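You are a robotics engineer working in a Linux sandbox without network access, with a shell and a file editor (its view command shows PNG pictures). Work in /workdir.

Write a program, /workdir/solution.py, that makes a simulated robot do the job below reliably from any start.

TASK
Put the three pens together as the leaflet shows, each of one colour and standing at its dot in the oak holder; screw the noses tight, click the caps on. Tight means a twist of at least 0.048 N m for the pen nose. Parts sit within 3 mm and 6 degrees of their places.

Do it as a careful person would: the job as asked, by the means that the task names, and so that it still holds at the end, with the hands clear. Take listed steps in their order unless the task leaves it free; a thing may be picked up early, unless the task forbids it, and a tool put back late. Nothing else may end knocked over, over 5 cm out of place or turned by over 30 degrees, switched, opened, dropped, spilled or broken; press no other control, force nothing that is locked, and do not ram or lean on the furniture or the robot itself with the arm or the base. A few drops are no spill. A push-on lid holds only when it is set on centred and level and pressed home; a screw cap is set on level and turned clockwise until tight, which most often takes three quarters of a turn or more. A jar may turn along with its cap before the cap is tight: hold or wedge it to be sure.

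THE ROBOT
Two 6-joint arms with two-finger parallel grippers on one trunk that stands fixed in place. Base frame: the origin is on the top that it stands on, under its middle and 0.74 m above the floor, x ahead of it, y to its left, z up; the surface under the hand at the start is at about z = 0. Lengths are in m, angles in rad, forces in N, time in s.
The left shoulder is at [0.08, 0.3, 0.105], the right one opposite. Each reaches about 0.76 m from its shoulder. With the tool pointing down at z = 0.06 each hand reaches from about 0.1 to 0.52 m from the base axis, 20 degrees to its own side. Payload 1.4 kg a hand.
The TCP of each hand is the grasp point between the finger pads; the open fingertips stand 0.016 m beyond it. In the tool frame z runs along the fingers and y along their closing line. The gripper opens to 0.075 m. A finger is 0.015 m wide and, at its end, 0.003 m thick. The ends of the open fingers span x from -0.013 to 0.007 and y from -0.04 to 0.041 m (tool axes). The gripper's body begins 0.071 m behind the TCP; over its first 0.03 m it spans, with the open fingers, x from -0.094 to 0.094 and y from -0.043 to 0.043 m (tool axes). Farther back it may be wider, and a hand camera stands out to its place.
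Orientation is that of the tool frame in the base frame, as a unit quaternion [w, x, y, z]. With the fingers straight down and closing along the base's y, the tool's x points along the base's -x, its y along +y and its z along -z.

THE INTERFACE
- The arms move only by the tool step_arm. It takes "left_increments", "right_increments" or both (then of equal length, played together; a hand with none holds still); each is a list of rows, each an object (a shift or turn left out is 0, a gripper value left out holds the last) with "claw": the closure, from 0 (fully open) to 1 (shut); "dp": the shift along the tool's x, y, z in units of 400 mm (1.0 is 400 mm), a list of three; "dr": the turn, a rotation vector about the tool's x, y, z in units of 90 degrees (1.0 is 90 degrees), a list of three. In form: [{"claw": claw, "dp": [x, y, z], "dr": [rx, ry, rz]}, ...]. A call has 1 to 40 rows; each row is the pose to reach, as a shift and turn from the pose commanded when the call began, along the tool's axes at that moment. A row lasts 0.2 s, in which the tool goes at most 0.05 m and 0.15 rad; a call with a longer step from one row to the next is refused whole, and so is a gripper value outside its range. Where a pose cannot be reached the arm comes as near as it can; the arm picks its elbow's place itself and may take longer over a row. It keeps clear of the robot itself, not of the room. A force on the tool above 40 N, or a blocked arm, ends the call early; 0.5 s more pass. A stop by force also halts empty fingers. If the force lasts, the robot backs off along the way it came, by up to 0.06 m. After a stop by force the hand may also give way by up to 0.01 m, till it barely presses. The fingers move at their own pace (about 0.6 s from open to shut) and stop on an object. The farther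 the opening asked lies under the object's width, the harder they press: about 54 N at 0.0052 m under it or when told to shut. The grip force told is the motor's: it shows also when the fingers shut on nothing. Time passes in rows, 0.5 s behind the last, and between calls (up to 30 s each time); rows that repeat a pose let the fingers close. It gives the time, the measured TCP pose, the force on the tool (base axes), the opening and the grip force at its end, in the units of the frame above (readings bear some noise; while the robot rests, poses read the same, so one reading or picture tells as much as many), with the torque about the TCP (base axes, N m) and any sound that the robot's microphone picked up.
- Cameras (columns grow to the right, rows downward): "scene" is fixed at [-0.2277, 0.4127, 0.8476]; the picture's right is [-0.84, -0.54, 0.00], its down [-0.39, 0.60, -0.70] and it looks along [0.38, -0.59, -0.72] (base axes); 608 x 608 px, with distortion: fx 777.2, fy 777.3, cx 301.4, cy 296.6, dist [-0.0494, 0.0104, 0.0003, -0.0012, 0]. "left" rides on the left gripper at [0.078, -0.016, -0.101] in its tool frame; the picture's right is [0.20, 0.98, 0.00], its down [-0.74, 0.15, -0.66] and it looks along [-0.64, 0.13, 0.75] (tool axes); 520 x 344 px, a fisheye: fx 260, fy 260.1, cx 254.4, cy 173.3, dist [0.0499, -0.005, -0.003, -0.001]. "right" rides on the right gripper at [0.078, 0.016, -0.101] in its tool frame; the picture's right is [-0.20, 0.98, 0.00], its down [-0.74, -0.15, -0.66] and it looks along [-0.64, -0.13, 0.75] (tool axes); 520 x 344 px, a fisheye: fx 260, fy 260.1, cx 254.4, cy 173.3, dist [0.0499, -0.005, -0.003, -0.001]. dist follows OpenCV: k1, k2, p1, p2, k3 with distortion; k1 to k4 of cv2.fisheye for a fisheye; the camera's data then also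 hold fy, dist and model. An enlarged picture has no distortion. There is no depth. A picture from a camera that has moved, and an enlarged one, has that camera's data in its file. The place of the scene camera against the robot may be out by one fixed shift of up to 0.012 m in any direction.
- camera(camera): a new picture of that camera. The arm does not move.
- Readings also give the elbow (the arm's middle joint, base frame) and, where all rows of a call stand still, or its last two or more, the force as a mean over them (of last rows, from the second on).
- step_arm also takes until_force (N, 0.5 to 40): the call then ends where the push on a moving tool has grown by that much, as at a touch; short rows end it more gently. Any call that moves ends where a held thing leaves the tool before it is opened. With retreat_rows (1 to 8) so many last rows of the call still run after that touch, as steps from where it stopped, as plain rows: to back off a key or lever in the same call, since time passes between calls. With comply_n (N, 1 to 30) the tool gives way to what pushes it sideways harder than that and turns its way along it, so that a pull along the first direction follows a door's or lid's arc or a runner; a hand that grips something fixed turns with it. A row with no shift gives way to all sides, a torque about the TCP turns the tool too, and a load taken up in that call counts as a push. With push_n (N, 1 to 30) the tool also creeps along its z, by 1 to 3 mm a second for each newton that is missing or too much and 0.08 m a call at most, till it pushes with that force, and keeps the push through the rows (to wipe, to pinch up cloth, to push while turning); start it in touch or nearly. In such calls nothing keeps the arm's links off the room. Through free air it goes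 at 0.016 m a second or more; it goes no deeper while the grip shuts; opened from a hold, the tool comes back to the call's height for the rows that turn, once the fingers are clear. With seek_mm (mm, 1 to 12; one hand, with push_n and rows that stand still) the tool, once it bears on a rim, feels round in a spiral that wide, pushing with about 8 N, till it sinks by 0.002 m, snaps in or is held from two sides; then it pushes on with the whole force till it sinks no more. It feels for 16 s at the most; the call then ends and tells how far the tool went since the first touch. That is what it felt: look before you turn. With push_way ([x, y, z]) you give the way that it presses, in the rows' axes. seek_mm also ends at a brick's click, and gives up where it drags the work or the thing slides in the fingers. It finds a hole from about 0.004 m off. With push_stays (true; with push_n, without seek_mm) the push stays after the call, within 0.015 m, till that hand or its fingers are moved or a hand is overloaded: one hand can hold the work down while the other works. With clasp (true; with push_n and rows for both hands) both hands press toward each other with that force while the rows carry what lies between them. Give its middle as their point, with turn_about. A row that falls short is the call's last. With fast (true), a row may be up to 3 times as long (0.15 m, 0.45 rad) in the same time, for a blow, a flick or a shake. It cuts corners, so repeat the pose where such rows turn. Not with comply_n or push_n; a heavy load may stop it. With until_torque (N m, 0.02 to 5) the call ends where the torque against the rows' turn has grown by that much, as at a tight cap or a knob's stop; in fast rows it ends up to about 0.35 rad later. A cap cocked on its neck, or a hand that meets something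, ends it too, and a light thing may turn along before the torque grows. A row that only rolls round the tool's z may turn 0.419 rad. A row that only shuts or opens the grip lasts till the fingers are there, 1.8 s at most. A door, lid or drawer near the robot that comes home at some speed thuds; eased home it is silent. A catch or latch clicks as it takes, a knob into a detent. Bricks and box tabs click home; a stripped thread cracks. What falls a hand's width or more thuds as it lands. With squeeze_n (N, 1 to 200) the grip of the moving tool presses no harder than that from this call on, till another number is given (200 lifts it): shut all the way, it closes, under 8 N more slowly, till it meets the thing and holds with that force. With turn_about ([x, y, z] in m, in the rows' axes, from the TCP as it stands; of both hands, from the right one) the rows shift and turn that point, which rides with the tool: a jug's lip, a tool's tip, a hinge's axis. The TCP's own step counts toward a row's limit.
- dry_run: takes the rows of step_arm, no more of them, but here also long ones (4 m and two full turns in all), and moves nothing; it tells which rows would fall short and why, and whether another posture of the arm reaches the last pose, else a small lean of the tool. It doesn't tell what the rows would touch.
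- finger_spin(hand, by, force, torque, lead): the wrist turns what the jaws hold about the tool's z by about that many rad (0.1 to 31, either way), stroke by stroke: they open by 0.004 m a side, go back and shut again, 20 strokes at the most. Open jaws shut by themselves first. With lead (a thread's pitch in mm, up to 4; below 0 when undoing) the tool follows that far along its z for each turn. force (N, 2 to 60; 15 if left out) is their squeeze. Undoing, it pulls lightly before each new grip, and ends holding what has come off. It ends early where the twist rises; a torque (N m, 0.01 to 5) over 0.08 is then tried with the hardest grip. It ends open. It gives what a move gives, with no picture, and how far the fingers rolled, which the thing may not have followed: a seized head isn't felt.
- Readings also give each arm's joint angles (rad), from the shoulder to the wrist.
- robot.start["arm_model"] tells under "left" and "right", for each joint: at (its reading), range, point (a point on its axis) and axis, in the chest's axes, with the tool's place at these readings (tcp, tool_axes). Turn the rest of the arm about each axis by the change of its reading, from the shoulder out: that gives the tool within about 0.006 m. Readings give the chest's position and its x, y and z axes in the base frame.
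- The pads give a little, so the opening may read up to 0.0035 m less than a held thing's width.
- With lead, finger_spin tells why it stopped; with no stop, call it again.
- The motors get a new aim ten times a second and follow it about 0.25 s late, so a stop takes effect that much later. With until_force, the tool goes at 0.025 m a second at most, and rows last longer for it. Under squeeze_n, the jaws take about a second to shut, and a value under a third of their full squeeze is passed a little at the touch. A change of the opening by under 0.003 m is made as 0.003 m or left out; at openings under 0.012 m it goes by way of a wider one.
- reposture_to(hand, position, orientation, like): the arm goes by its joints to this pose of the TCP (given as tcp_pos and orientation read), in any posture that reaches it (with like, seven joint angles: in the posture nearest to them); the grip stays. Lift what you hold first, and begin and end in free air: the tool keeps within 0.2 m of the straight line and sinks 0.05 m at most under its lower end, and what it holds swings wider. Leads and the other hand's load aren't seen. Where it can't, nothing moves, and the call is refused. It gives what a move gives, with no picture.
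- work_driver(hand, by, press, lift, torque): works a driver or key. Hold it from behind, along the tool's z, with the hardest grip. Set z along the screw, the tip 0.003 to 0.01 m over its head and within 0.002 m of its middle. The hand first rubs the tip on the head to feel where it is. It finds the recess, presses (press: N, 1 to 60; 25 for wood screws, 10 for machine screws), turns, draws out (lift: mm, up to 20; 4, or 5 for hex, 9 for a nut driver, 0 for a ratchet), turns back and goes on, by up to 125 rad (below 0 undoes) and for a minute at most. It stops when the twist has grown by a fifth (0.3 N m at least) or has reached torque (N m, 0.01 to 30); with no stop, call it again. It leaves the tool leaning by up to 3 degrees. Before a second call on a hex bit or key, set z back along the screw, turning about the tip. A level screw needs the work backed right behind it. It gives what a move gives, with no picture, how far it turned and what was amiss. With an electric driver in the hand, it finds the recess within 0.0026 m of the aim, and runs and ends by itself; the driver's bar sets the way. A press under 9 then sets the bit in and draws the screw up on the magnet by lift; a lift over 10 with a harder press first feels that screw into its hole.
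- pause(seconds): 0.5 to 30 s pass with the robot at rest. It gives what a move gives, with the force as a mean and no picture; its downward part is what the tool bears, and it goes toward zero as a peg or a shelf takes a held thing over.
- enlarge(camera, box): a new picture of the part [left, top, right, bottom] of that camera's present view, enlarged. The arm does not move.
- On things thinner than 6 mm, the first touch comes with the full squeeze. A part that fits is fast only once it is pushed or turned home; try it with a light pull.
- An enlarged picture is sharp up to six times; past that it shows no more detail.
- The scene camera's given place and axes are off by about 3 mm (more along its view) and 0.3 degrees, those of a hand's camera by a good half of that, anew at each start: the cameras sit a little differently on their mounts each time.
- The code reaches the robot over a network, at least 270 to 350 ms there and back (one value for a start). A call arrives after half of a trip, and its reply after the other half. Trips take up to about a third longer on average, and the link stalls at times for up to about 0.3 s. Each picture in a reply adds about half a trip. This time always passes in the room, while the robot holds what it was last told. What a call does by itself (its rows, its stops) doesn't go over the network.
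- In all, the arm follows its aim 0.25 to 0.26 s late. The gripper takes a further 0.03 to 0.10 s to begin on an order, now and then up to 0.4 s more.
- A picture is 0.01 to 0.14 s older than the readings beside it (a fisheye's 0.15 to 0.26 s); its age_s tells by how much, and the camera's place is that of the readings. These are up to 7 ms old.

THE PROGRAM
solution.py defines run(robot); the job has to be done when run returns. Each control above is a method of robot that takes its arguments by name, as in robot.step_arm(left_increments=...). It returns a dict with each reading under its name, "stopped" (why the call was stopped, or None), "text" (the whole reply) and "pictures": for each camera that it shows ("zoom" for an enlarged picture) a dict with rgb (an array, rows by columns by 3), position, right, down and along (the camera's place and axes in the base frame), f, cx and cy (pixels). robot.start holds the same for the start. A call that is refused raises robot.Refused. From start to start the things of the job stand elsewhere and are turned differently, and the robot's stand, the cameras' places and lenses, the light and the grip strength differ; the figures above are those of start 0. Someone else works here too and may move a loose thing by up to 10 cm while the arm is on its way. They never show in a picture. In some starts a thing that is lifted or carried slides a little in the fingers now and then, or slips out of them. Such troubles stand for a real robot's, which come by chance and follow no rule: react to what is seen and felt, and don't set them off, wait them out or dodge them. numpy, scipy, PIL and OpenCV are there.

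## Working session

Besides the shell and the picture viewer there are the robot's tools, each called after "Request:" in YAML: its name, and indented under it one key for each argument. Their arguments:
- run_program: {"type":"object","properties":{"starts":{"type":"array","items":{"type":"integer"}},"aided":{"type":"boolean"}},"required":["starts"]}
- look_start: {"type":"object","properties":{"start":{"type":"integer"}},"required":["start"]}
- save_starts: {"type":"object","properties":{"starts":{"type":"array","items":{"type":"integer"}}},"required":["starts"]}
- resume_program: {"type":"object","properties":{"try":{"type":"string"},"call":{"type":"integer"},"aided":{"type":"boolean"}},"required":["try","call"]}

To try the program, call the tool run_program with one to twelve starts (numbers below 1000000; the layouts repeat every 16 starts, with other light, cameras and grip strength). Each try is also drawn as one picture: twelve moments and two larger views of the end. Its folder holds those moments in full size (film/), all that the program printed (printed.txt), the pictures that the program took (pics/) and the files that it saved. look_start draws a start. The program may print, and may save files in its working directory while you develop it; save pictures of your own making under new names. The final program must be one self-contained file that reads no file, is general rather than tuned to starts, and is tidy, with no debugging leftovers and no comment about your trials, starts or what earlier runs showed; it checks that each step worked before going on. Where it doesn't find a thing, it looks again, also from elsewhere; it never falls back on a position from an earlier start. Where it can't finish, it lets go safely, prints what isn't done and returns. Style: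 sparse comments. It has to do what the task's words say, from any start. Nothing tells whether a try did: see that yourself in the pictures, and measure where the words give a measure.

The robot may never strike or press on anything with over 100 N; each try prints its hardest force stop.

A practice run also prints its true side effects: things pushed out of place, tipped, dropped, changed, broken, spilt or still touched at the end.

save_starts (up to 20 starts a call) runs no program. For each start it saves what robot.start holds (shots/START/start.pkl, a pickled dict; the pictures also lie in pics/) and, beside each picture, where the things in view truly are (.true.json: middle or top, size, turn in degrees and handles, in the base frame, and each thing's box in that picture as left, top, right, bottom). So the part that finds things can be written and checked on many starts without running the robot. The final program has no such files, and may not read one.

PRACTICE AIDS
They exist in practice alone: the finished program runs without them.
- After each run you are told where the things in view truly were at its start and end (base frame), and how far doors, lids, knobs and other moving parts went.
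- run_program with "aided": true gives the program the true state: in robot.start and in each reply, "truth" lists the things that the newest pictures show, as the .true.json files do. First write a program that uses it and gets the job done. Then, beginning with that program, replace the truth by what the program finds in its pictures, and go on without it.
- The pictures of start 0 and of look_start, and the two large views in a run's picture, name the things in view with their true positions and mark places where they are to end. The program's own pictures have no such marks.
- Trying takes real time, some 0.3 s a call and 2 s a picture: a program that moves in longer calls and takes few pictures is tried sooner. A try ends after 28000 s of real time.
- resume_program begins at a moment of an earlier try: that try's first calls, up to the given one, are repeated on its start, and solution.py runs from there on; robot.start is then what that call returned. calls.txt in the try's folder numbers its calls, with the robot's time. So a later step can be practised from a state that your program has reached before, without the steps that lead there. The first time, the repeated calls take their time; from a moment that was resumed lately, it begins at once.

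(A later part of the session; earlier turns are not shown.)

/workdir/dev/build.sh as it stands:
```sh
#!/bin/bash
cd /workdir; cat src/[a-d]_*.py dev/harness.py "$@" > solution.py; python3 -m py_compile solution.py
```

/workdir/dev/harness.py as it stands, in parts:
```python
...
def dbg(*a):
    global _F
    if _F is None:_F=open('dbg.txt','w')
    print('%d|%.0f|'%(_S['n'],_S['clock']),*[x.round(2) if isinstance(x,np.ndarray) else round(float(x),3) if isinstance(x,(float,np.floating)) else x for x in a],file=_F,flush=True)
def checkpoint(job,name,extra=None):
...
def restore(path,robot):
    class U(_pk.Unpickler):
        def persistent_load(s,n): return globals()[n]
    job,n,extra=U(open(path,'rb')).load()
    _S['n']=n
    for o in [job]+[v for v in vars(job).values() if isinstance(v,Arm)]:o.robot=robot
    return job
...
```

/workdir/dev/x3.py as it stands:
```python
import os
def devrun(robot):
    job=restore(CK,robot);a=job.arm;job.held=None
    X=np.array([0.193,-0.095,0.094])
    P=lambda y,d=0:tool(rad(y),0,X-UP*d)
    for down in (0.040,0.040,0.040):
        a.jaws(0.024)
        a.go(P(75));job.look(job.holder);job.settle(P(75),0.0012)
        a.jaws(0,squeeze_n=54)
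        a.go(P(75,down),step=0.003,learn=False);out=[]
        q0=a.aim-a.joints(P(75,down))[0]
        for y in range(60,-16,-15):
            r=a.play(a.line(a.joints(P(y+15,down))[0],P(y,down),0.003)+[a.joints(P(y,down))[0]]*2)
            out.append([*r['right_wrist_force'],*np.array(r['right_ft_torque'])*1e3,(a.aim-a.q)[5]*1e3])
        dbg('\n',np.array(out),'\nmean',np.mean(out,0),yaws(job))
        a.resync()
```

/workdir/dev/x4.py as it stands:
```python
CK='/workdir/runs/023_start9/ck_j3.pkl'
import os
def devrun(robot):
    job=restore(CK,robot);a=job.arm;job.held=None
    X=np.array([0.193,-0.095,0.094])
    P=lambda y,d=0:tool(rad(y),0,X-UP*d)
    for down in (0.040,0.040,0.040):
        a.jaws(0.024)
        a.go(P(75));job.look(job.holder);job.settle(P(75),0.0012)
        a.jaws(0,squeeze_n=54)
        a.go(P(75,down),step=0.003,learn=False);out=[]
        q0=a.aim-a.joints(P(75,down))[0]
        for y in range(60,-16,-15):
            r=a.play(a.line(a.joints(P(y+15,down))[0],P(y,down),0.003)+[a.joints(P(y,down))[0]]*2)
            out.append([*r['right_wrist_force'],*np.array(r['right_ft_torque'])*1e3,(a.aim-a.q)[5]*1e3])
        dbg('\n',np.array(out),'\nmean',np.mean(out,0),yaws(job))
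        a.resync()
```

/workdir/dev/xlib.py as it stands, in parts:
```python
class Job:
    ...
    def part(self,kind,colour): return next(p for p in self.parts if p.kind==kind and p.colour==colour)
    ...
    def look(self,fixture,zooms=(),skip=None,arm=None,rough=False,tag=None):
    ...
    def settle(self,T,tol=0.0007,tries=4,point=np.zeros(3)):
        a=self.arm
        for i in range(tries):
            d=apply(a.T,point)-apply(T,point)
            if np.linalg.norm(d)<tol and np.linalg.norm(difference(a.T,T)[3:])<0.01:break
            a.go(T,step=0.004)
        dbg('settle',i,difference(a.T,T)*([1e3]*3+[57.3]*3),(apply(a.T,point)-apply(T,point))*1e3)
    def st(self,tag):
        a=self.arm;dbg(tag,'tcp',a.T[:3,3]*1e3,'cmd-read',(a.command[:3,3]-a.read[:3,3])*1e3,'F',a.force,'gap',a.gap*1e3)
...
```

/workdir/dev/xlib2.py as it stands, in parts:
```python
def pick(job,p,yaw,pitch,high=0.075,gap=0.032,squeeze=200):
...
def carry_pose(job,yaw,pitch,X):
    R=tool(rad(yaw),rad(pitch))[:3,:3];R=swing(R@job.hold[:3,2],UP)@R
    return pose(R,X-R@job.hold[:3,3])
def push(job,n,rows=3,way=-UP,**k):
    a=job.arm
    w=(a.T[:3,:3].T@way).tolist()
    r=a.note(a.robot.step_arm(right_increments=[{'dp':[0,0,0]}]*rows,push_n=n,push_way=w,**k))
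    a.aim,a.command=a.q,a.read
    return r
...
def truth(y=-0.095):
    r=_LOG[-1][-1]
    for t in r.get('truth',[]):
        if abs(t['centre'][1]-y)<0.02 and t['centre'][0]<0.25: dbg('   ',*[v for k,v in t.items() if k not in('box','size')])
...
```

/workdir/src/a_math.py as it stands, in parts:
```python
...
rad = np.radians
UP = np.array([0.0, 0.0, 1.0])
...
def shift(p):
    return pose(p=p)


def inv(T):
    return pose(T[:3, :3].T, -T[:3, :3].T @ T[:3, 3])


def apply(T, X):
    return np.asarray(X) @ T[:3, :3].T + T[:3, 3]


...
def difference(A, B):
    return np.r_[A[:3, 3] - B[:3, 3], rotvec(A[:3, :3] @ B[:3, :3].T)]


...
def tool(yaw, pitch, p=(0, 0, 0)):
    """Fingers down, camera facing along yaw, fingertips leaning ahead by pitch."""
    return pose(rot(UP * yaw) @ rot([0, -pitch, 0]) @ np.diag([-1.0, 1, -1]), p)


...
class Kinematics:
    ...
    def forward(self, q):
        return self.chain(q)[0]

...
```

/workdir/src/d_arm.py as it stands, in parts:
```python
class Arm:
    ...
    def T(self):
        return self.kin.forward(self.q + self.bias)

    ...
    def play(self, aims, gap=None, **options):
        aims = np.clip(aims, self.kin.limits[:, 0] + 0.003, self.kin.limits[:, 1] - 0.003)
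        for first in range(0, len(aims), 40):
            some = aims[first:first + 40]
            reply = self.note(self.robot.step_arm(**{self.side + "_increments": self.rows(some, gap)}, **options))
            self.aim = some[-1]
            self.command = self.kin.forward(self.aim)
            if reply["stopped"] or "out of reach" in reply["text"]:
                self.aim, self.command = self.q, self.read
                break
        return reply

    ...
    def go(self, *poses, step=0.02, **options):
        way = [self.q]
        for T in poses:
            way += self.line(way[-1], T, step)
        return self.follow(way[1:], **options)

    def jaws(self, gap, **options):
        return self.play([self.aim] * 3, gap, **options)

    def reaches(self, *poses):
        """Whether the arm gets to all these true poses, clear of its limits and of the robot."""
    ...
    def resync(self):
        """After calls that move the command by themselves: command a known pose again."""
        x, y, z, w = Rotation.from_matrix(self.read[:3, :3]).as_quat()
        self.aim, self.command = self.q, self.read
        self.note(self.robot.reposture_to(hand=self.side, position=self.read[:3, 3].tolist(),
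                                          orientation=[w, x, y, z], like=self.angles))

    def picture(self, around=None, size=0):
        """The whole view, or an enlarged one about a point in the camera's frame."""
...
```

Request:
resume_program:
  try: "021_start9"
  call: 219
  aided: true

```text
start 9: the program ran to its end; ended at 689 s after 42 calls; force stops 0; side effects: pn nose blue is still touched; picture: runs/026_start9/film.png
truly, at the start (base frame, m): pen barrel middle [0.217, 0.075, 0.043], turned -90.0 degrees; pen refill middle [0.153, 0.025, 0.057], turned -90.0 degrees; pen barrel middle [0.217, 0.025, 0.043], turned -90.0 degrees; pen refill middle [0.153, 0.075, 0.057], turned -90.0 degrees; pen barrel middle [0.217, 0.125, 0.043], turned -90.0 degrees; pen refill middle [0.153, 0.125, 0.057], turned -90.0 degrees; pen nose middle [0.153, -0.445, 0.03], turned -90.0 degrees; pen cap middle [0.218, -0.395, 0.042], turned -90.0 degrees; pen nose middle [0.153, -0.345, 0.03], turned -90.0 degrees; pen cap middle [0.218, -0.345, 0.042], turned -90.0 degrees; pen nose middle [0.153, -0.395, 0.03], turned -90.0 degrees; pen cap middle [0.218, -0.445, 0.042], turned -90.0 degrees; leaflet middle [0.475, -0.056, 0.133], turned -97.0 degrees; magazine file middle [0.475, -0.68, 0.155], turned -92.0 degrees
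truly, at the end (base frame, m): pen barrel middle [0.192, -0.095, 0.044], turned -100.0 degrees; pen barrel middle [0.217, 0.025, 0.043], turned -90.0 degrees; pen refill middle [0.153, 0.075, 0.057], turned -90.0 degrees; pen barrel middle [0.217, 0.125, 0.043], turned -90.0 degrees; pen refill middle [0.153, 0.125, 0.057], turned -90.0 degrees; pen nose middle [0.19, -0.097, 0.092], turned -82.0 degrees; pen cap middle [0.218, -0.395, 0.042], turned -90.0 degrees; pen nose middle [0.153, -0.345, 0.03], turned -90.0 degrees; pen cap middle [0.218, -0.345, 0.042], turned -90.0 degrees; pen nose middle [0.153, -0.395, 0.03], turned -90.0 degrees; pen cap middle [0.218, -0.445, 0.042], turned -90.0 degrees; leaflet middle [0.475, -0.056, 0.133], turned -97.0 degrees
```

```bash
cd /workdir; grep -v "look\|settle" runs/026_start9/dbg.txt; cat runs/026_start9/printed.txt | tail -3; (echo "CK='/workdir/runs/023_start9/ck_j3.pkl'"; cat dev/x3.py) > dev/x4.py
dev/build.sh dev/xlib.py dev/xlib2.py dev/x4.py
```

```text
232|633| 
 [[  -0.5    -0.8    25.9    20.     70.    100.     16.59]
 [   0.2    -0.8    26.6   120.    -40.     90.     21.4 ]
 [   1.9    -0.2    26.9    40.   -100.     50.     21.83]
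 [   0.9    -0.7    27.9   -50.   -120.     40.     30.14]
 [   1.8    -0.9    26.6  -180.   -100.     40.     23.87]
 [   1.1    -3.     25.9  -240.    -90.     20.     28.77]] 
mean [  0.9   -1.07  26.63 -48.33 -63.33  56.67  23.77] barrel -92.0 t2 z0.006 nose 96.0 t3 z0.074
246|660| 
 [[  -0.7     0.4    28.1    70.     80.     80.     18.03]
 [   0.6     0.2    27.6    70.    -10.     60.     18.4 ]
 [   1.7     0.2    28.1   -10.    -40.     50.     24.05]
 [   1.4    -0.9    27.2   -50.   -160.     50.     27.42]
 [   1.8    -2.5    26.8   -60.   -190.     50.     28.85]
 [   1.2    -3.6    24.5  -150.   -130.     50.     26.46]] 
mean [  1.    -1.03  27.05 -21.67 -75.    56.67  23.87] barrel -97.0 t3 z0.005 nose 7.0 t3 z0.073
260|687| 
 [[  -1.      0.9    26.9    50.     90.    100.     16.61]
 [   0.1     0.3    27.1    80.    -60.    110.     18.14]
 [   1.2    -0.2    27.5   -40.    -60.     40.     21.02]
 [   1.2    -0.2    27.3  -110.   -110.     50.     25.39]
 [   2.1    -1.9    27.4  -160.   -150.     30.     26.56]
 [   1.6    -2.2    27.5  -280.   -220.     80.     33.77]] 
mean [  0.87  -0.55  27.28 -76.67 -85.    68.33  23.58] barrel -100.0 t2 z0.006 nose -82.0 t3 z0.073
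```

Request:
resume_program:
  try: "023_start9"
  call: 362
  aided: true

```text
start 9: the program ran to its end; ended at 978 s after 40 calls; force stops 0; side effects: pn nose blue is still touched; picture: runs/027_start9/film.png
truly, at the start (base frame, m): pen barrel middle [0.217, 0.075, 0.043], turned -90.0 degrees; pen refill middle [0.153, 0.025, 0.057], turned -90.0 degrees; pen barrel middle [0.217, 0.025, 0.043], turned -90.0 degrees; pen refill middle [0.153, 0.075, 0.057], turned -90.0 degrees; pen barrel middle [0.217, 0.125, 0.043], turned -90.0 degrees; pen refill middle [0.153, 0.125, 0.057], turned -90.0 degrees; pen nose middle [0.153, -0.445, 0.03], turned -90.0 degrees; pen cap middle [0.218, -0.395, 0.042], turned -90.0 degrees; pen nose middle [0.153, -0.345, 0.03], turned -90.0 degrees; pen cap middle [0.218, -0.345, 0.042], turned -90.0 degrees; pen nose middle [0.153, -0.395, 0.03], turned -90.0 degrees; pen cap middle [0.218, -0.445, 0.042], turned -90.0 degrees; leaflet middle [0.475, -0.056, 0.133], turned -97.0 degrees; magazine file middle [0.475, -0.68, 0.155], turned -92.0 degrees
truly, at the end (base frame, m): pen barrel middle [0.192, -0.095, 0.044], turned 0.0 degrees; pen refill middle [0.191, -0.095, 0.062], turned 1.0 degrees; pen barrel middle [0.217, 0.025, 0.043], turned -90.0 degrees; pen refill middle [0.153, 0.075, 0.057], turned -90.0 degrees; pen barrel middle [0.217, 0.125, 0.043], turned -90.0 degrees; pen refill middle [0.153, 0.125, 0.057], turned -90.0 degrees; pen nose middle [0.19, -0.096, 0.09], turned 105.0 degrees; pen cap middle [0.218, -0.395, 0.042], turned -90.0 degrees; pen nose middle [0.153, -0.345, 0.03], turned -90.0 degrees; pen cap middle [0.218, -0.345, 0.042], turned -90.0 degrees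; pen nose middle [0.153, -0.395, 0.03], turned -90.0 degrees; pen cap middle [0.218, -0.445, 0.042], turned -90.0 degrees; leaflet middle [0.475, -0.056, 0.133], turned -97.0 degrees
```

```bash
cd /workdir; grep -v "look\|settle" runs/027_start9/dbg.txt; cat runs/027_start9/printed.txt | tail -3
```

```text
375|926| 
 [[  -1.      0.     28.     90.    -10.     80.     26.43]
 [  -0.1    -0.7    26.5   100.      0.    130.     32.84]
 [   2.2     0.1    26.9    50.    -80.     90.     33.2 ]
 [   2.     -1.4    27.6   -60.   -130.    180.     41.06]
 [   2.2    -1.7    26.7  -110.   -110.    170.     43.62]
 [   0.8    -2.9    27.7  -210.   -120.    150.     39.87]] 
mean [  1.02  -1.1   27.23 -23.33 -75.   133.33  36.17] barrel 176.0 t2 z0.006 nose -79.0 t3 z0.072
388|951| 
 [[  -1.     -0.6    27.2    60.     50.    100.     22.16]
 [   0.8    -0.4    27.4   120.    -10.     90.     28.93]
 [   0.8    -0.3    28.8    30.    -50.    200.     35.13]
 [   2.6    -0.8    28.2   -80.    -50.    130.     32.04]
 [   2.1    -1.9    28.5  -150.    -90.    190.     42.01]
 [   2.9    -1.9    27.3  -310.    -90.    150.     43.86]] 
mean [  1.37  -0.98  27.9  -55.   -40.   143.33  34.02] barrel 89.0 t2 z0.006 nose -167.0 t3 z0.072
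401|976| 
 [[  -1.6     0.8    26.6    50.     50.    100.     22.96]
 [   0.5     0.     27.7    20.    -80.    210.     33.74]
 [   1.1     0.9    24.4   -20.    -60.    150.     37.52]
 [   1.3    -1.1    27.6   -50.   -100.    120.     38.9 ]
 [   2.3    -2.1    26.6  -150.   -160.    100.     32.33]
 [   1.9    -3.     27.4  -180.   -160.     90.     38.74]] 
mean [  0.92  -0.75  26.72 -55.   -85.   128.33  34.03] barrel 0.0 t2 z0.005 nose 105.0 t3 z0.071
```

```bash
cd /workdir; ls shots/0 shots/0/pics; python3 - <<'E'
import json,glob
for s in range(16):
    seen={}
    for f in glob.glob(f'shots/{s}/pics/*.true.json'):
        d=json.load(open(f))
        d=d if isinstance(d,list) else d.get('things',d)
        for t in d:
            if t['name'] in('leaflet','magazine file') or not t['name'].startswith('pen'): seen[t['name']]={k:v for k,v in t.items() if k not in('name','box')}
    print(s,seen.get('leaflet'),[k for k in seen if k!='leaflet'])
print(seen)
E
```

```text
shots/0:
pics
start.pkl

shots/0/pics:
000_left.json
000_left.png
000_left.true.json
000_right.json
000_right.png
000_right.true.json
000_scene.json
000_scene.png
000_scene.true.json
0 {'centre': [0.341, -0.048, 0.133], 'size': [0.42, 0.193, 0.265], 'yaw': -89.0, 'tilt': 0, 'foot_top_z': [0.0, 0.265]} ['magazine file']
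1 {'centre': [0.419, -0.21, 0.133], 'size': [0.42, 0.193, 0.265], 'yaw': -88.0, 'tilt': 0, 'foot_top_z': [0.0, 0.265]} ['magazine file']
2 {'centre': [0.392, -0.194, 0.133], 'size': [0.42, 0.193, 0.265], 'yaw': -101.0, 'tilt': 0, 'foot_top_z': [0.0, 0.265]} ['magazine file']
3 {'centre': [0.426, -0.152, 0.133], 'size': [0.42, 0.193, 0.265], 'yaw': -77.0, 'tilt': 0, 'foot_top_z': [0.0, 0.265]} ['magazine file']
4 {'centre': [0.428, -0.13, 0.133], 'size': [0.42, 0.193, 0.265], 'yaw': -107.0, 'tilt': 0, 'foot_top_z': [0.0, 0.265]} ['magazine file']
5 {'centre': [0.427, -0.257, 0.133], 'size': [0.42, 0.193, 0.265], 'yaw': -97.0, 'tilt': 0, 'foot_top_z': [0.0, 0.265]} ['magazine file']
6 {'centre': [0.433, -0.062, 0.133], 'size': [0.42, 0.193, 0.265], 'yaw': -93.0, 'tilt': 0, 'foot_top_z': [0.0, 0.265]} ['magazine file']
7 {'centre': [0.443, -0.219, 0.133], 'size': [0.42, 0.193, 0.265], 'yaw': -101.0, 'tilt': 0, 'foot_top_z': [0.0, 0.265]} ['magazine file']
8 {'centre': [0.439, -0.223, 0.133], 'size': [0.42, 0.193, 0.265], 'yaw': -85.0, 'tilt': 0, 'foot_top_z': [0.0, 0.265]} ['magazine file']
9 {'centre': [0.475, -0.056, 0.133], 'size': [0.42, 0.193, 0.265], 'yaw': -97.0, 'tilt': 0, 'foot_top_z': [0.0, 0.265]} ['magazine file']
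10 {'centre': [0.351, -0.049, 0.133], 'size': [0.42, 0.193, 0.265], 'yaw': -86.0, 'tilt': 0, 'foot_top_z': [0.0, 0.265]} ['magazine file']
11 {'centre': [0.441, -0.272, 0.133], 'size': [0.42, 0.193, 0.265], 'yaw': -94.0, 'tilt': 0, 'foot_top_z': [0.0, 0.265]} ['magazine file']
12 {'centre': [0.453, -0.112, 0.133], 'size': [0.42, 0.193, 0.265], 'yaw': -104.0, 'tilt': 0, 'foot_top_z': [0.0, 0.265]} ['magazine file']
13 {'centre': [0.458, -0.135, 0.133], 'size': [0.42, 0.193, 0.265], 'yaw': -86.0, 'tilt': 0, 'foot_top_z': [0.0, 0.265]} ['magazine file']
14 {'centre': [0.381, -0.282, 0.133], 'size': [0.42, 0.193, 0.265], 'yaw': -96.0, 'tilt': 0, 'foot_top_z': [0.0, 0.265]} ['magazine file']
15 {'centre': [0.476, -0.234, 0.133], 'size': [0.42, 0.193, 0.265], 'yaw': -87.0, 'tilt': 0, 'foot_top_z': [0.0, 0.265]} ['magazine file']
{'magazine file': {'centre': [0.475, -0.68, 0.155], 'size': [0.095, 0.25, 0.31], 'yaw': -92.0, 'tilt': 0, 'foot_top_z': [0.0, 0.31]}, 'leaflet': {'centre': [0.476, -0.234, 0.133], 'size': [0.42, 0.193, 0.265], 'yaw': -87.0, 'tilt': 0, 'foot_top_z': [0.0, 0.265]}}
```

```bash
cd /workdir; python3 dev/mont.py 4 1600 $(for s in 0 1 2 3 4 5 6 7 8 9 10 11 12 13 14 15; do echo shots/$s/pics/000_scene.png; done); cat dev/mont.py
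```

```text
import sys
from PIL import Image, ImageDraw
def mont(files,out='pics/m.png',cols=3,w=520):
    ims=[Image.open(f).convert('RGB') if isinstance(f,str) else Image.fromarray(f) for f in files]
    ims=[i.resize((w,int(i.height*w/i.width)),Image.LANCZOS) for i in ims]
    h=max(i.height for i in ims); rows=(len(ims)+cols-1)//cols
    W=Image.new('RGB',(w*min(cols,len(ims)),h*rows))
    for k,i in enumerate(ims):
        W.paste(i,(w*(k%cols),h*(k//cols)))
        ImageDraw.Draw(W).text((w*(k%cols)+3,h*(k//cols)+3),files[k].split('/')[-1] if isinstance(files[k],str) else str(k),fill=(255,255,0))
    W.save(out)
if __name__=='__main__':
    mont(sys.argv[3:],cols=int(sys.argv[1]),w=int(sys.argv[2]))
```

```bash
cd /workdir; python3 dev/mont.py 4 380 $(for s in 0 1 2 3 4 5 6 7 8 9 10 11 12 13 14 15; do echo shots/$s/pics/000_scene.png; done)
```

```text
(no output)
```

View /workdir/pics/m.png

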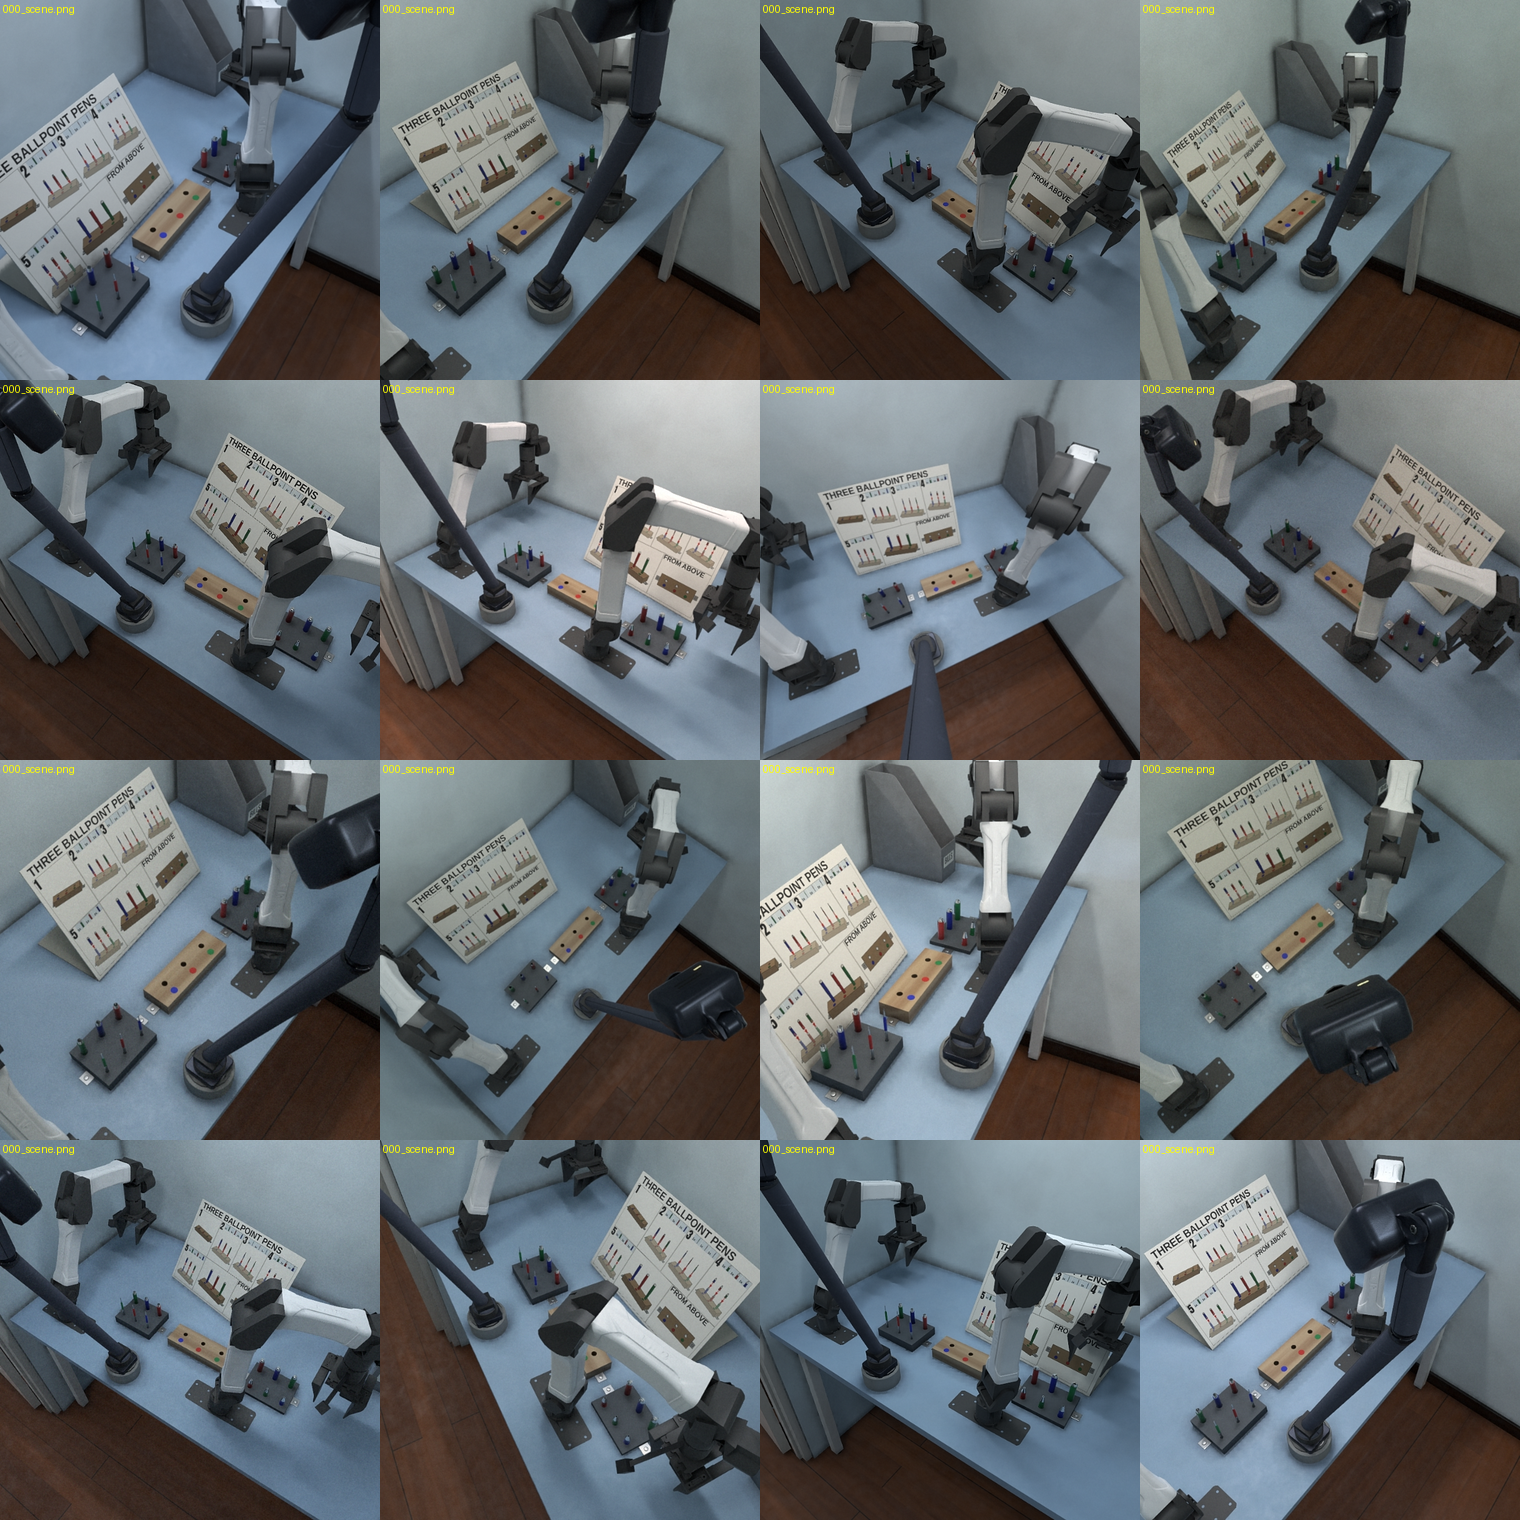

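```bash
cd /workdir; python3 - <<'E'
s=open('src/d_arm.py').read()
old='''        aims = np.clip(aims, self.kin.limits[:, 0] + 0.003, self.kin.limits[:, 1] - 0.003)
'''
new='''        aims = np.clip(aims, self.kin.limits[:, 0] + 0.003, self.kin.limits[:, 1] - 0.003)
        jump = difference(self.kin.forward(aims[0]), self.command)
        count = int(max(np.linalg.norm(jump[:3]) / 0.035, np.linalg.norm(jump[3:]) / 0.12))
        aims = np.vstack([np.linspace(self.aim, aims[0], count + 2)[1:-1], aims])
'''
assert old in s
open('src/d_arm.py','w').write(s.replace(old,new))
E
cat > dev/x3.py <<'E'
def devrun(robot):
    job=restore('/workdir/runs/023_start9/ck_j3.pkl',robot);a=job.arm;job.held=None
    X=np.array([0.193,-0.095,0.0])
    nose=job.part('nose','blue');nose.T=shift(X+UP*0.072);nose.fixture=job.holder
    job.part('refill','blue').shown=[0.1,0.104]
    a.jaws(0.03);a.go(shift(UP*0.05)@a.T,step=0.008)
    p=job.part('cap','blue')
    for yaw in (-35,-20,0,20,35):
      for pitch in (0,10,20,30):
        dbg(yaw,pitch,[a.reaches(tool(rad(yaw),rad(pitch),[0.217,y,0.052]),tool(rad(yaw),rad(pitch),[0.217,y,0.11])) for y in(-0.445,-0.395,-0.345)],[a.reaches(tool(rad(yaw),rad(pitch),[0.193,y,0.10]),tool(rad(yaw),rad(pitch),[0.193,y,0.17])) for y in(-0.225,-0.16,-0.095)])
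    a.go(tool(rad(30),rad(10),[0.23,-0.2,0.17]),tool(rad(30),rad(10),[0.23,-0.395,0.15]))
    pick(job,p,30,10)
    checkpoint(job,'k')
E
dev/build.sh dev/xlib.py dev/xlib2.py dev/x3.py
```

```text
(no output)
```

Request:
resume_program:
  try: "023_start9"
  call: 362
  aided: true

```text
start 9: the program ran to its end; ended at 962 s after 110 calls; force stops 0; side effects: pn cap blue is still touched; picture: runs/028_start9/film.png
truly, at the start (base frame, m): pen barrel middle [0.217, 0.075, 0.043], turned -90.0 degrees; pen refill middle [0.153, 0.025, 0.057], turned -90.0 degrees; pen barrel middle [0.217, 0.025, 0.043], turned -90.0 degrees; pen refill middle [0.153, 0.075, 0.057], turned -90.0 degrees; pen barrel middle [0.217, 0.125, 0.043], turned -90.0 degrees; pen refill middle [0.153, 0.125, 0.057], turned -90.0 degrees; pen nose middle [0.153, -0.445, 0.03], turned -90.0 degrees; pen cap middle [0.218, -0.395, 0.042], turned -90.0 degrees; pen nose middle [0.153, -0.345, 0.03], turned -90.0 degrees; pen cap middle [0.218, -0.345, 0.042], turned -90.0 degrees; pen nose middle [0.153, -0.395, 0.03], turned -90.0 degrees; pen cap middle [0.218, -0.445, 0.042], turned -90.0 degrees; leaflet middle [0.475, -0.056, 0.133], turned -97.0 degrees; magazine file middle [0.475, -0.68, 0.155], turned -92.0 degrees
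truly, at the end (base frame, m): pen barrel middle [0.193, -0.095, 0.044], turned -105.0 degrees; pen refill middle [0.194, -0.095, 0.062], turned -103.0 degrees; pen barrel middle [0.217, 0.025, 0.043], turned -90.0 degrees; pen refill middle [0.153, 0.075, 0.057], turned -90.0 degrees; pen barrel middle [0.217, 0.125, 0.043], turned -90.0 degrees; pen refill middle [0.153, 0.125, 0.057], turned -90.0 degrees; pen nose middle [0.193, -0.095, 0.09], turned 9.0 degrees; pen cap middle [0.217, -0.394, 0.07], turned -91.0 degrees; pen nose middle [0.153, -0.345, 0.03], turned -90.0 degrees; pen cap middle [0.218, -0.345, 0.042], turned -90.0 degrees; pen nose middle [0.153, -0.395, 0.03], turned -90.0 degrees; pen cap middle [0.218, -0.445, 0.042], turned -90.0 degrees; leaflet middle [0.475, -0.056, 0.133], turned -97.0 degrees; magazine file middle [0.475, -0.68, 0.155], turned -92.0 degrees
```

```bash
cd /workdir; cat runs/028_start9/dbg.txt | sed 's/True/1/g;s/False/0/g'; cat runs/028_start9/printed.txt | tail -3; ls runs/028_start9; python3 dev/mont.py 2 780 runs/028_start9/ov*
```

```text
367|905| -35 0 [1, 1, 1] [0, 0, 0]
370|905| -35 10 [1, 1, 1] [0, 0, 0]
373|905| -35 20 [0, 0, 1] [0, 0, 0]
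376|905| -35 30 [0, 0, 0] [0, 0, 0]
379|905| -20 0 [1, 1, 1] [0, 0, 0]
382|905| -20 10 [1, 0, 0] [0, 0, 0]
388|905| -20 20 [0, 0, 0] [1, 1, 1]
393|905| -20 30 [0, 0, 0] [1, 1, 0]
396|905| 0 0 [1, 1, 1] [0, 0, 0]
402|905| 0 10 [1, 0, 0] [1, 1, 1]
408|905| 0 20 [0, 0, 0] [1, 1, 1]
414|905| 0 30 [0, 0, 0] [1, 1, 1]
417|905| 20 0 [1, 1, 1] [0, 0, 0]
423|905| 20 10 [1, 1, 0] [1, 1, 1]
429|905| 20 20 [0, 0, 0] [1, 1, 1]
435|905| 20 30 [0, 0, 0] [0, 1, 1]
438|905| 35 0 [1, 1, 1] [0, 0, 0]
444|905| 35 10 [1, 1, 1] [1, 1, 1]
450|905| 35 20 [1, 0, 0] [0, 1, 1]
456|905| 35 30 [0, 0, 0] [0, 1, 1]
459|943| look cap rack 0.74 362 [-4.67 -4.19  0.58 -0.44 -0.56  0.19]
461|946| look cap rack 0.741 372 [-0.37 -0.1   0.37 -0.06 -0.03  0.04]
462|948| settle 1 [ 0.23 -0.76 -0.02  0.    0.03  0.  ] [ 0.23 -0.76 -0.02]
464|950| look cap rack 0.737 378 [-0.11  0.22 -0.01  0.02 -0.11 -0.  ]
466|953| look cap rack 0.71 367 [ 0.57  0.75 -0.14  0.2  -0.11  0.15]
468|957| settle 2 [-0.03 -0.17 -0.07 -0.02 -0.    0.21] [-0.03 -0.17 -0.07]
468|957| pre tcp [ 216.97 -395.17   51.93] cmd-read [-6.18 -0.82 -4.23] F [2.4 0.7 1.9] gap 33.0
469|958| shut tcp [ 216.86 -395.48   51.83] cmd-read [-6.08 -0.52 -4.13] F [ 2.4 -0.2  3.9] gap 14.4
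471|958| look cap rack 0.679 303 [ 0.13  0.16 -0.05  0.04 -0.07  0.05]
471|958| hold [ 6.95  0.21 39.31] [-0.17 -0.   -0.98] axis at tcp [-0.04  0.19 -0.07]
472|962| lift tcp [ 217.06 -394.29   80.28] cmd-read [ 2.22 -2.01  7.52] F [ 0.3  0.8 -3.6] gap 14.4
472|962| CHECKPOINT k call 472
calls.txt
ck_k.pkl
dbg.txt
film
film.png
log.pkl
ov_0471_shut0.jpg
ov_0471_shut1.jpg
pics
printed.txt
solution.py
views.pkl
```

View /workdir/pics/m.png

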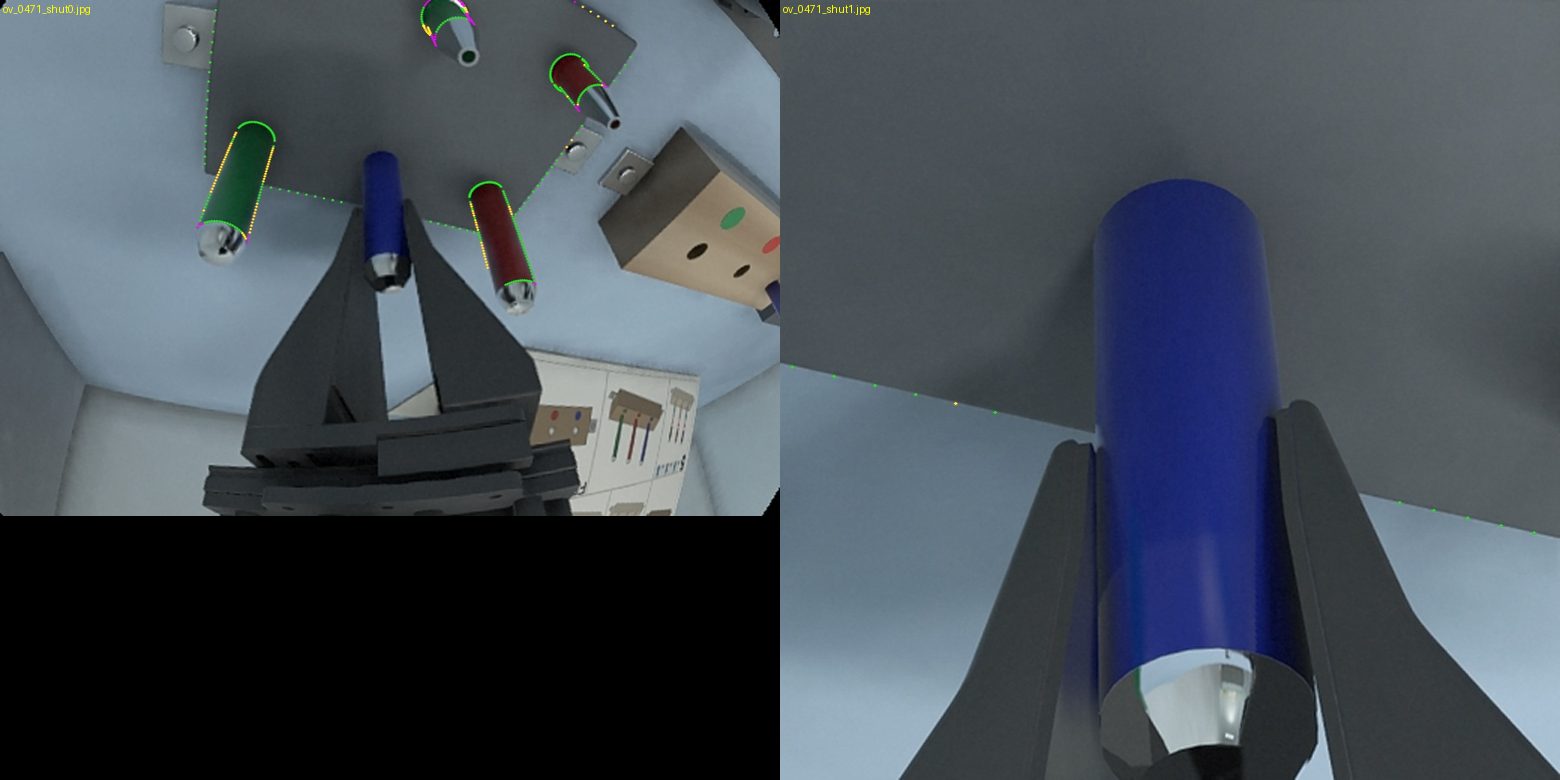

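```bash
cd /workdir; cat > dev/x3.py <<'E'
def devrun(robot):
    job=restore('/workdir/runs/028_start9/ck_k.pkl',robot);a=job.arm;p=job.held;l=job.left
    X=np.array([0.193,-0.095,0.0])
    W=lambda h,d=0:carry_pose(job,30,10,X+UP*h+d)
    a.go(shift([0.01,0,0.075])@a.T,W(0.125));job.look(job.holder,rough=True)
    a.go(W(0.113),step=0.004);job.look(job.holder);job.settle(W(0.113),0.0007,point=job.hold[:3,3])
    job.look(job.holder,[(X+UP*0.11,86)],tag='a');l.picture(apply(inv(l.T@l.mount),X+UP*0.1),80);truth()
    checkpoint(job,'l')
    for h in (0.10,0.09,0.08,0.07,0.06):
        a.go(W(h),step=0.002,learn=False);job.st('h %g'%h);job.look(job.holder);dbg((p.T[:3,3]-X)*1e3)
        l.picture(apply(inv(l.T@l.mount),X+UP*0.08),80);truth()
    for n in (12,20,28):
        push(job,n,rows=8);job.st('push %g'%n);l.picture(apply(inv(l.T@l.mount),X+UP*0.08),80);truth()
    a.resync();a.jaws(0.03);a.go(shift(UP*0.04)@a.T,step=0.005);l.picture(apply(inv(l.T@l.mount),X+UP*0.08),80);truth()
E
dev/build.sh dev/xlib.py dev/xlib2.py dev/x3.py
```

```text
(no output)
```

Request:
resume_program:
  try: "028_start9"
  call: 472
  aided: true

```text
start 9: the program ran to its end; ended at 1021 s after 36 calls; force stops 0; side effects: none; picture: runs/029_start9/film.png
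truly, at the start (base frame, m): pen barrel middle [0.217, 0.075, 0.043], turned -90.0 degrees; pen refill middle [0.153, 0.025, 0.057], turned -90.0 degrees; pen barrel middle [0.217, 0.025, 0.043], turned -90.0 degrees; pen refill middle [0.153, 0.075, 0.057], turned -90.0 degrees; pen barrel middle [0.217, 0.125, 0.043], turned -90.0 degrees; pen refill middle [0.153, 0.125, 0.057], turned -90.0 degrees; pen nose middle [0.153, -0.445, 0.03], turned -90.0 degrees; pen cap middle [0.218, -0.395, 0.042], turned -90.0 degrees; pen nose middle [0.153, -0.345, 0.03], turned -90.0 degrees; pen cap middle [0.218, -0.345, 0.042], turned -90.0 degrees; pen nose middle [0.153, -0.395, 0.03], turned -90.0 degrees; pen cap middle [0.218, -0.445, 0.042], turned -90.0 degrees; leaflet middle [0.475, -0.056, 0.133], turned -97.0 degrees; magazine file middle [0.475, -0.68, 0.155], turned -92.0 degrees
truly, at the end (base frame, m): pen barrel middle [0.193, -0.095, 0.044], turned -112.0 degrees; pen refill middle [0.193, -0.095, 0.062], turned -103.0 degrees; pen barrel middle [0.217, 0.025, 0.043], turned -90.0 degrees; pen refill middle [0.153, 0.075, 0.057], turned -90.0 degrees; pen barrel middle [0.217, 0.125, 0.043], turned -90.0 degrees; pen refill middle [0.153, 0.125, 0.057], turned -90.0 degrees; pen nose middle [0.193, -0.095, 0.09], turned 1.0 degrees; pen cap middle [0.217, -0.03, 0.008], turned -157.0 degrees; pen nose middle [0.153, -0.345, 0.03], turned -90.0 degrees; pen cap middle [0.218, -0.345, 0.042], turned -90.0 degrees; pen nose middle [0.153, -0.395, 0.03], turned -90.0 degrees; pen cap middle [0.218, -0.445, 0.042], turned -90.0 degrees; leaflet middle [0.475, -0.056, 0.133], turned -97.0 degrees
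```

```bash
cd /workdir; grep -v "refill\|look" runs/029_start9/dbg.txt; cat runs/029_start9/printed.txt | tail -3; ls runs/029_start9/pics | tail -30 | tr '\n' ' '
```

```text
480|976| settle 3 [-0.01  0.64  1.65  0.29 -0.15  0.13] [0.09 0.84 1.65]
483|976|     pen barrel [0.194, -0.094, 0.044] -107.0 3 [0.006, 0.083]
483|976|     pen nose [0.197, -0.093, 0.09] 7.0 3 [0.072, 0.109]
483|976|     pen cap [0.192, -0.092, 0.143] -91.0 1 [0.113, 0.173]
483|976| CHECKPOINT l call 483
484|981| h 0.1 tcp [193.71 -93.76 153.12] cmd-read [ -1.25  -3.07 -15.85] F [ 0.5  1.8 11.9] gap 14.4
485|981| [  1.54   3.14 113.5 ]
486|981|     pen barrel [0.195, -0.094, 0.044] -108.0 4 [0.005, 0.083]
486|981|     pen nose [0.198, -0.092, 0.09] 5.0 5 [0.071, 0.109]
486|981|     pen cap [0.192, -0.091, 0.142] -91.0 3 [0.112, 0.172]
487|986| h 0.09 tcp [195.45 -90.92 151.75] cmd-read [ -1.07  -6.54 -31.76] F [-1.1  0.7 23. ] gap 14.4
488|986| [  4.11   7.07 112.27]
489|986|     pen barrel [0.195, -0.093, 0.044] -110.0 7 [0.005, 0.083]
489|986|     pen nose [0.199, -0.089, 0.09] 3.0 7 [0.071, 0.109]
489|986|     pen cap [0.194, -0.087, 0.141] -91.0 5 [0.111, 0.172]
490|992| h 0.08 tcp [199.81 -90.25 144.68] cmd-read [ -5.68  -7.56 -34.66] F [-0.8 -0.1 24.1] gap 14.4
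491|992| [ 10.81   7.17 105.43]
492|992|     pen barrel [0.195, -0.093, 0.044] -112.0 6 [0.005, 0.082]
492|992|     pen nose [0.198, -0.089, 0.09] 1.0 6 [0.071, 0.109]
492|992|     pen cap [0.201, -0.086, 0.138] -91.0 7 [0.107, 0.169]
493|998| h 0.07 tcp [200.22 -89.47 144.51] cmd-read [-11.36  -5.08 -44.38] F [ 0.7 -2.  30.9] gap 14.4
494|998| [ 10.68   7.69 104.6 ]
495|998|     pen barrel [0.195, -0.093, 0.044] -112.0 7 [0.005, 0.082]
495|998|     pen nose [0.198, -0.089, 0.089] 1.0 7 [0.07, 0.109]
495|998|     pen cap [0.201, -0.085, 0.138] -91.0 8 [0.107, 0.169]
496|1005| h 0.06 tcp [201.24 -89.21 143.49] cmd-read [-12.58  -5.7  -53.43] F [ 0.  -4.1 37.6] gap 14.4
497|1005| [ 11.77   8.94 103.63]
498|1005|     pen barrel [0.195, -0.093, 0.044] -111.0 7 [0.005, 0.082]
498|1005|     pen nose [0.199, -0.088, 0.089] 2.0 8 [0.07, 0.109]
498|1005|     pen cap [0.202, -0.084, 0.138] -91.0 9 [0.107, 0.169]
499|1008| push 12 tcp [201.78 -89.33 147.37] cmd-read [0. 0. 0.] F [-0.7 -3.3 16.8] gap 14.4
500|1008|     pen barrel [0.195, -0.093, 0.044] -111.0 6 [0.005, 0.082]
500|1008|     pen nose [0.198, -0.089, 0.09] 2.0 6 [0.071, 0.109]
500|1008|     pen cap [0.202, -0.085, 0.138] -91.0 5 [0.107, 0.168]
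501|1011| push 20 tcp [201.58 -89.23 147.37] cmd-read [0. 0. 0.] F [ 1.3 -2.7 22.3] gap 14.4
502|1011|     pen barrel [0.195, -0.093, 0.044] -111.0 6 [0.005, 0.082]
502|1011|     pen nose [0.198, -0.089, 0.09] 2.0 6 [0.071, 0.109]
502|1011|     pen cap [0.202, -0.084, 0.138] -91.0 5 [0.107, 0.168]
503|1014| push 28 tcp [200.67 -89.82 143.94] cmd-read [0. 0. 0.] F [ 0.9 -2.7 28.9] gap 14.4
504|1014|     pen barrel [0.195, -0.093, 0.044] -111.0 6 [0.005, 0.082]
504|1014|     pen nose [0.198, -0.089, 0.09] 2.0 7 [0.07, 0.109]
504|1014|     pen cap [0.202, -0.084, 0.138] -91.0 7 [0.107, 0.168]
508|1020|     pen barrel [0.193, -0.095, 0.044] -112.0 0 [0.006, 0.082]
508|1020|     pen nose [0.193, -0.095, 0.09] 1.0 0 [0.072, 0.108]
542_zoom.json 542_zoom.png 544_right.json 544_right.png 545_zoom.json 545_zoom.png 547_right.json 547_right.png 548_zoom.json 548_zoom.png 550_right.json 550_right.png 551_zoom.json 551_zoom.png 554_right.json 554_right.png 555_zoom.json 555_zoom.png 557_right.json 557_right.png 558_zoom.json 558_zoom.png 560_zoom.json 560_zoom.png 562_zoom.json 562_zoom.png 564_zoom.json 564_zoom.png 568_zoom.json 568_zoom.png 
```

```bash
cd /workdir; grep "look" runs/029_start9/dbg.txt|head -4; python3 dev/mont.py 4 390 runs/029_start9/ov* runs/029_start9/pics/{542,545,548,551,564,568}_zoom.png
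```

```text
474|967| look holder 0.718 242 [-7.04  6.28 -2.82 -0.64 -0.48 -0.1 ]
476|970| look holder 0.67 215 [-0.05  0.25  0.06  0.02 -0.05  0.14]
482|976| look holder 0.496 233 [ 0.1   0.36 -0.17  0.04  0.03 -0.02]
485|981| look holder 0.648 201 [-0.11  0.05  0.24  0.03  0.   -0.03]
```

View /workdir/pics/m.png

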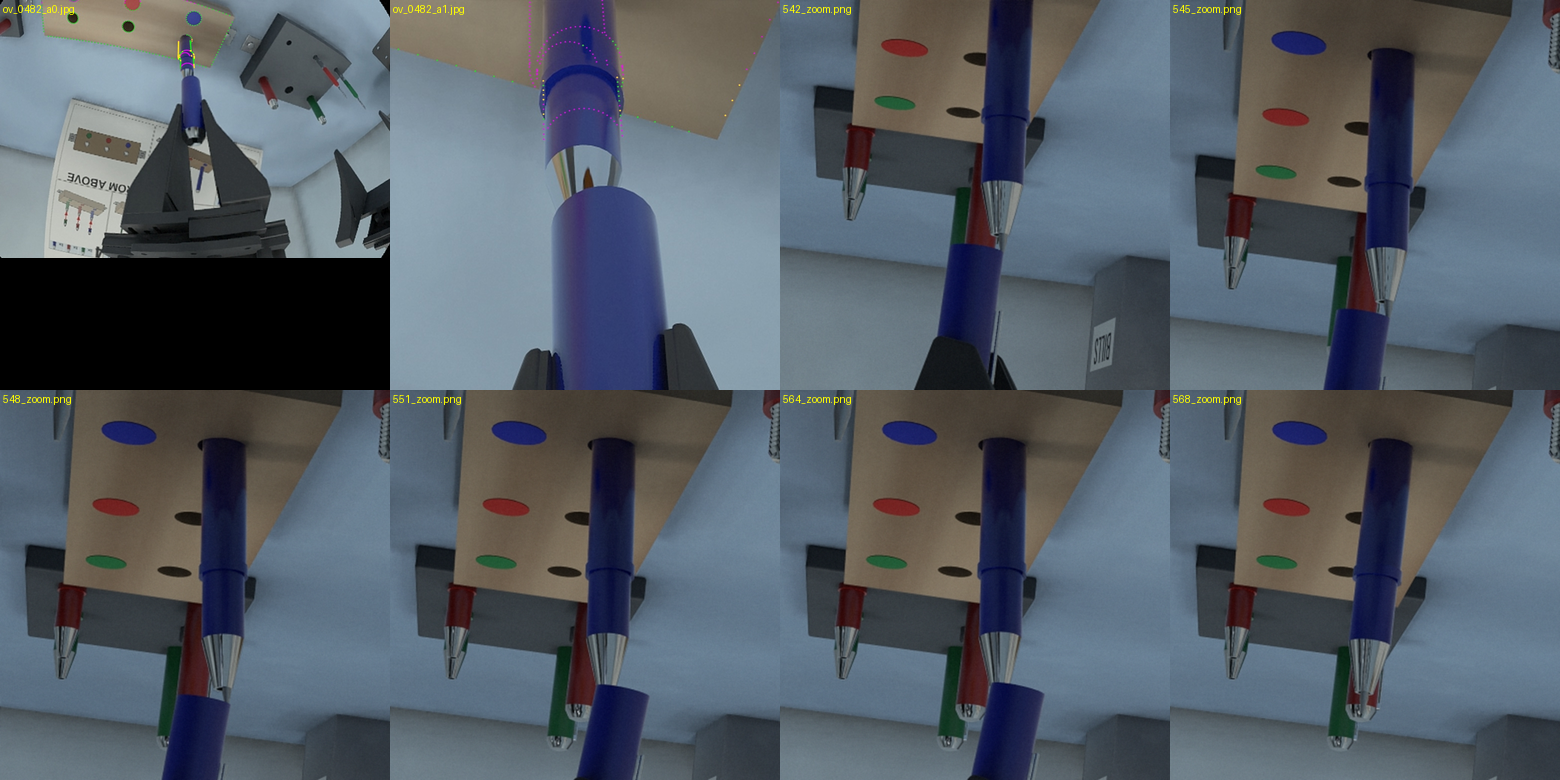

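```bash
cd /workdir; cat > dev/x3.py <<'E'
def devrun(robot):
    job=restore('/workdir/runs/028_start9/ck_k.pkl',robot);a=job.arm;p=job.held;l=job.left
    X=np.array([0.193,-0.095,0.0])
    W=lambda h,d=0:carry_pose(job,30,10,X+UP*h+d)
    a.go(shift([0.01,0,0.075])@a.T,W(0.13));job.look(job.holder,rough=True)
    a.go(W(0.121),step=0.004);job.look(job.holder);job.settle(W(0.121),0.0007,point=job.hold[:3,3])
    job.look(job.holder,[(X+UP*0.11,86)],tag='a');l.picture(apply(inv(l.T@l.mount),X+UP*0.1),80);truth()
    checkpoint(job,'l')
    for h in (0.11,0.10,0.09,0.08,0.07,0.06):
        a.go(W(h),step=0.002,learn=False);job.st('h %g'%h);job.look(job.holder);dbg((p.T[:3,3]-X)*1e3)
        l.picture(apply(inv(l.T@l.mount),X+UP*0.08),80);truth()
        if p.T[2,3]>h+0.006:break
    checkpoint(job,'m')
    for n in (12,20,28):
        push(job,n,rows=8);job.st('push %g'%n);l.picture(apply(inv(l.T@l.mount),X+UP*0.08),80);truth()
    a.resync();a.jaws(0.03);a.go(shift(UP*0.04)@a.T,step=0.005);l.picture(apply(inv(l.T@l.mount),X+UP*0.08),80);truth()
E
dev/build.sh dev/xlib.py dev/xlib2.py dev/x3.py
```

```text
(no output)
```

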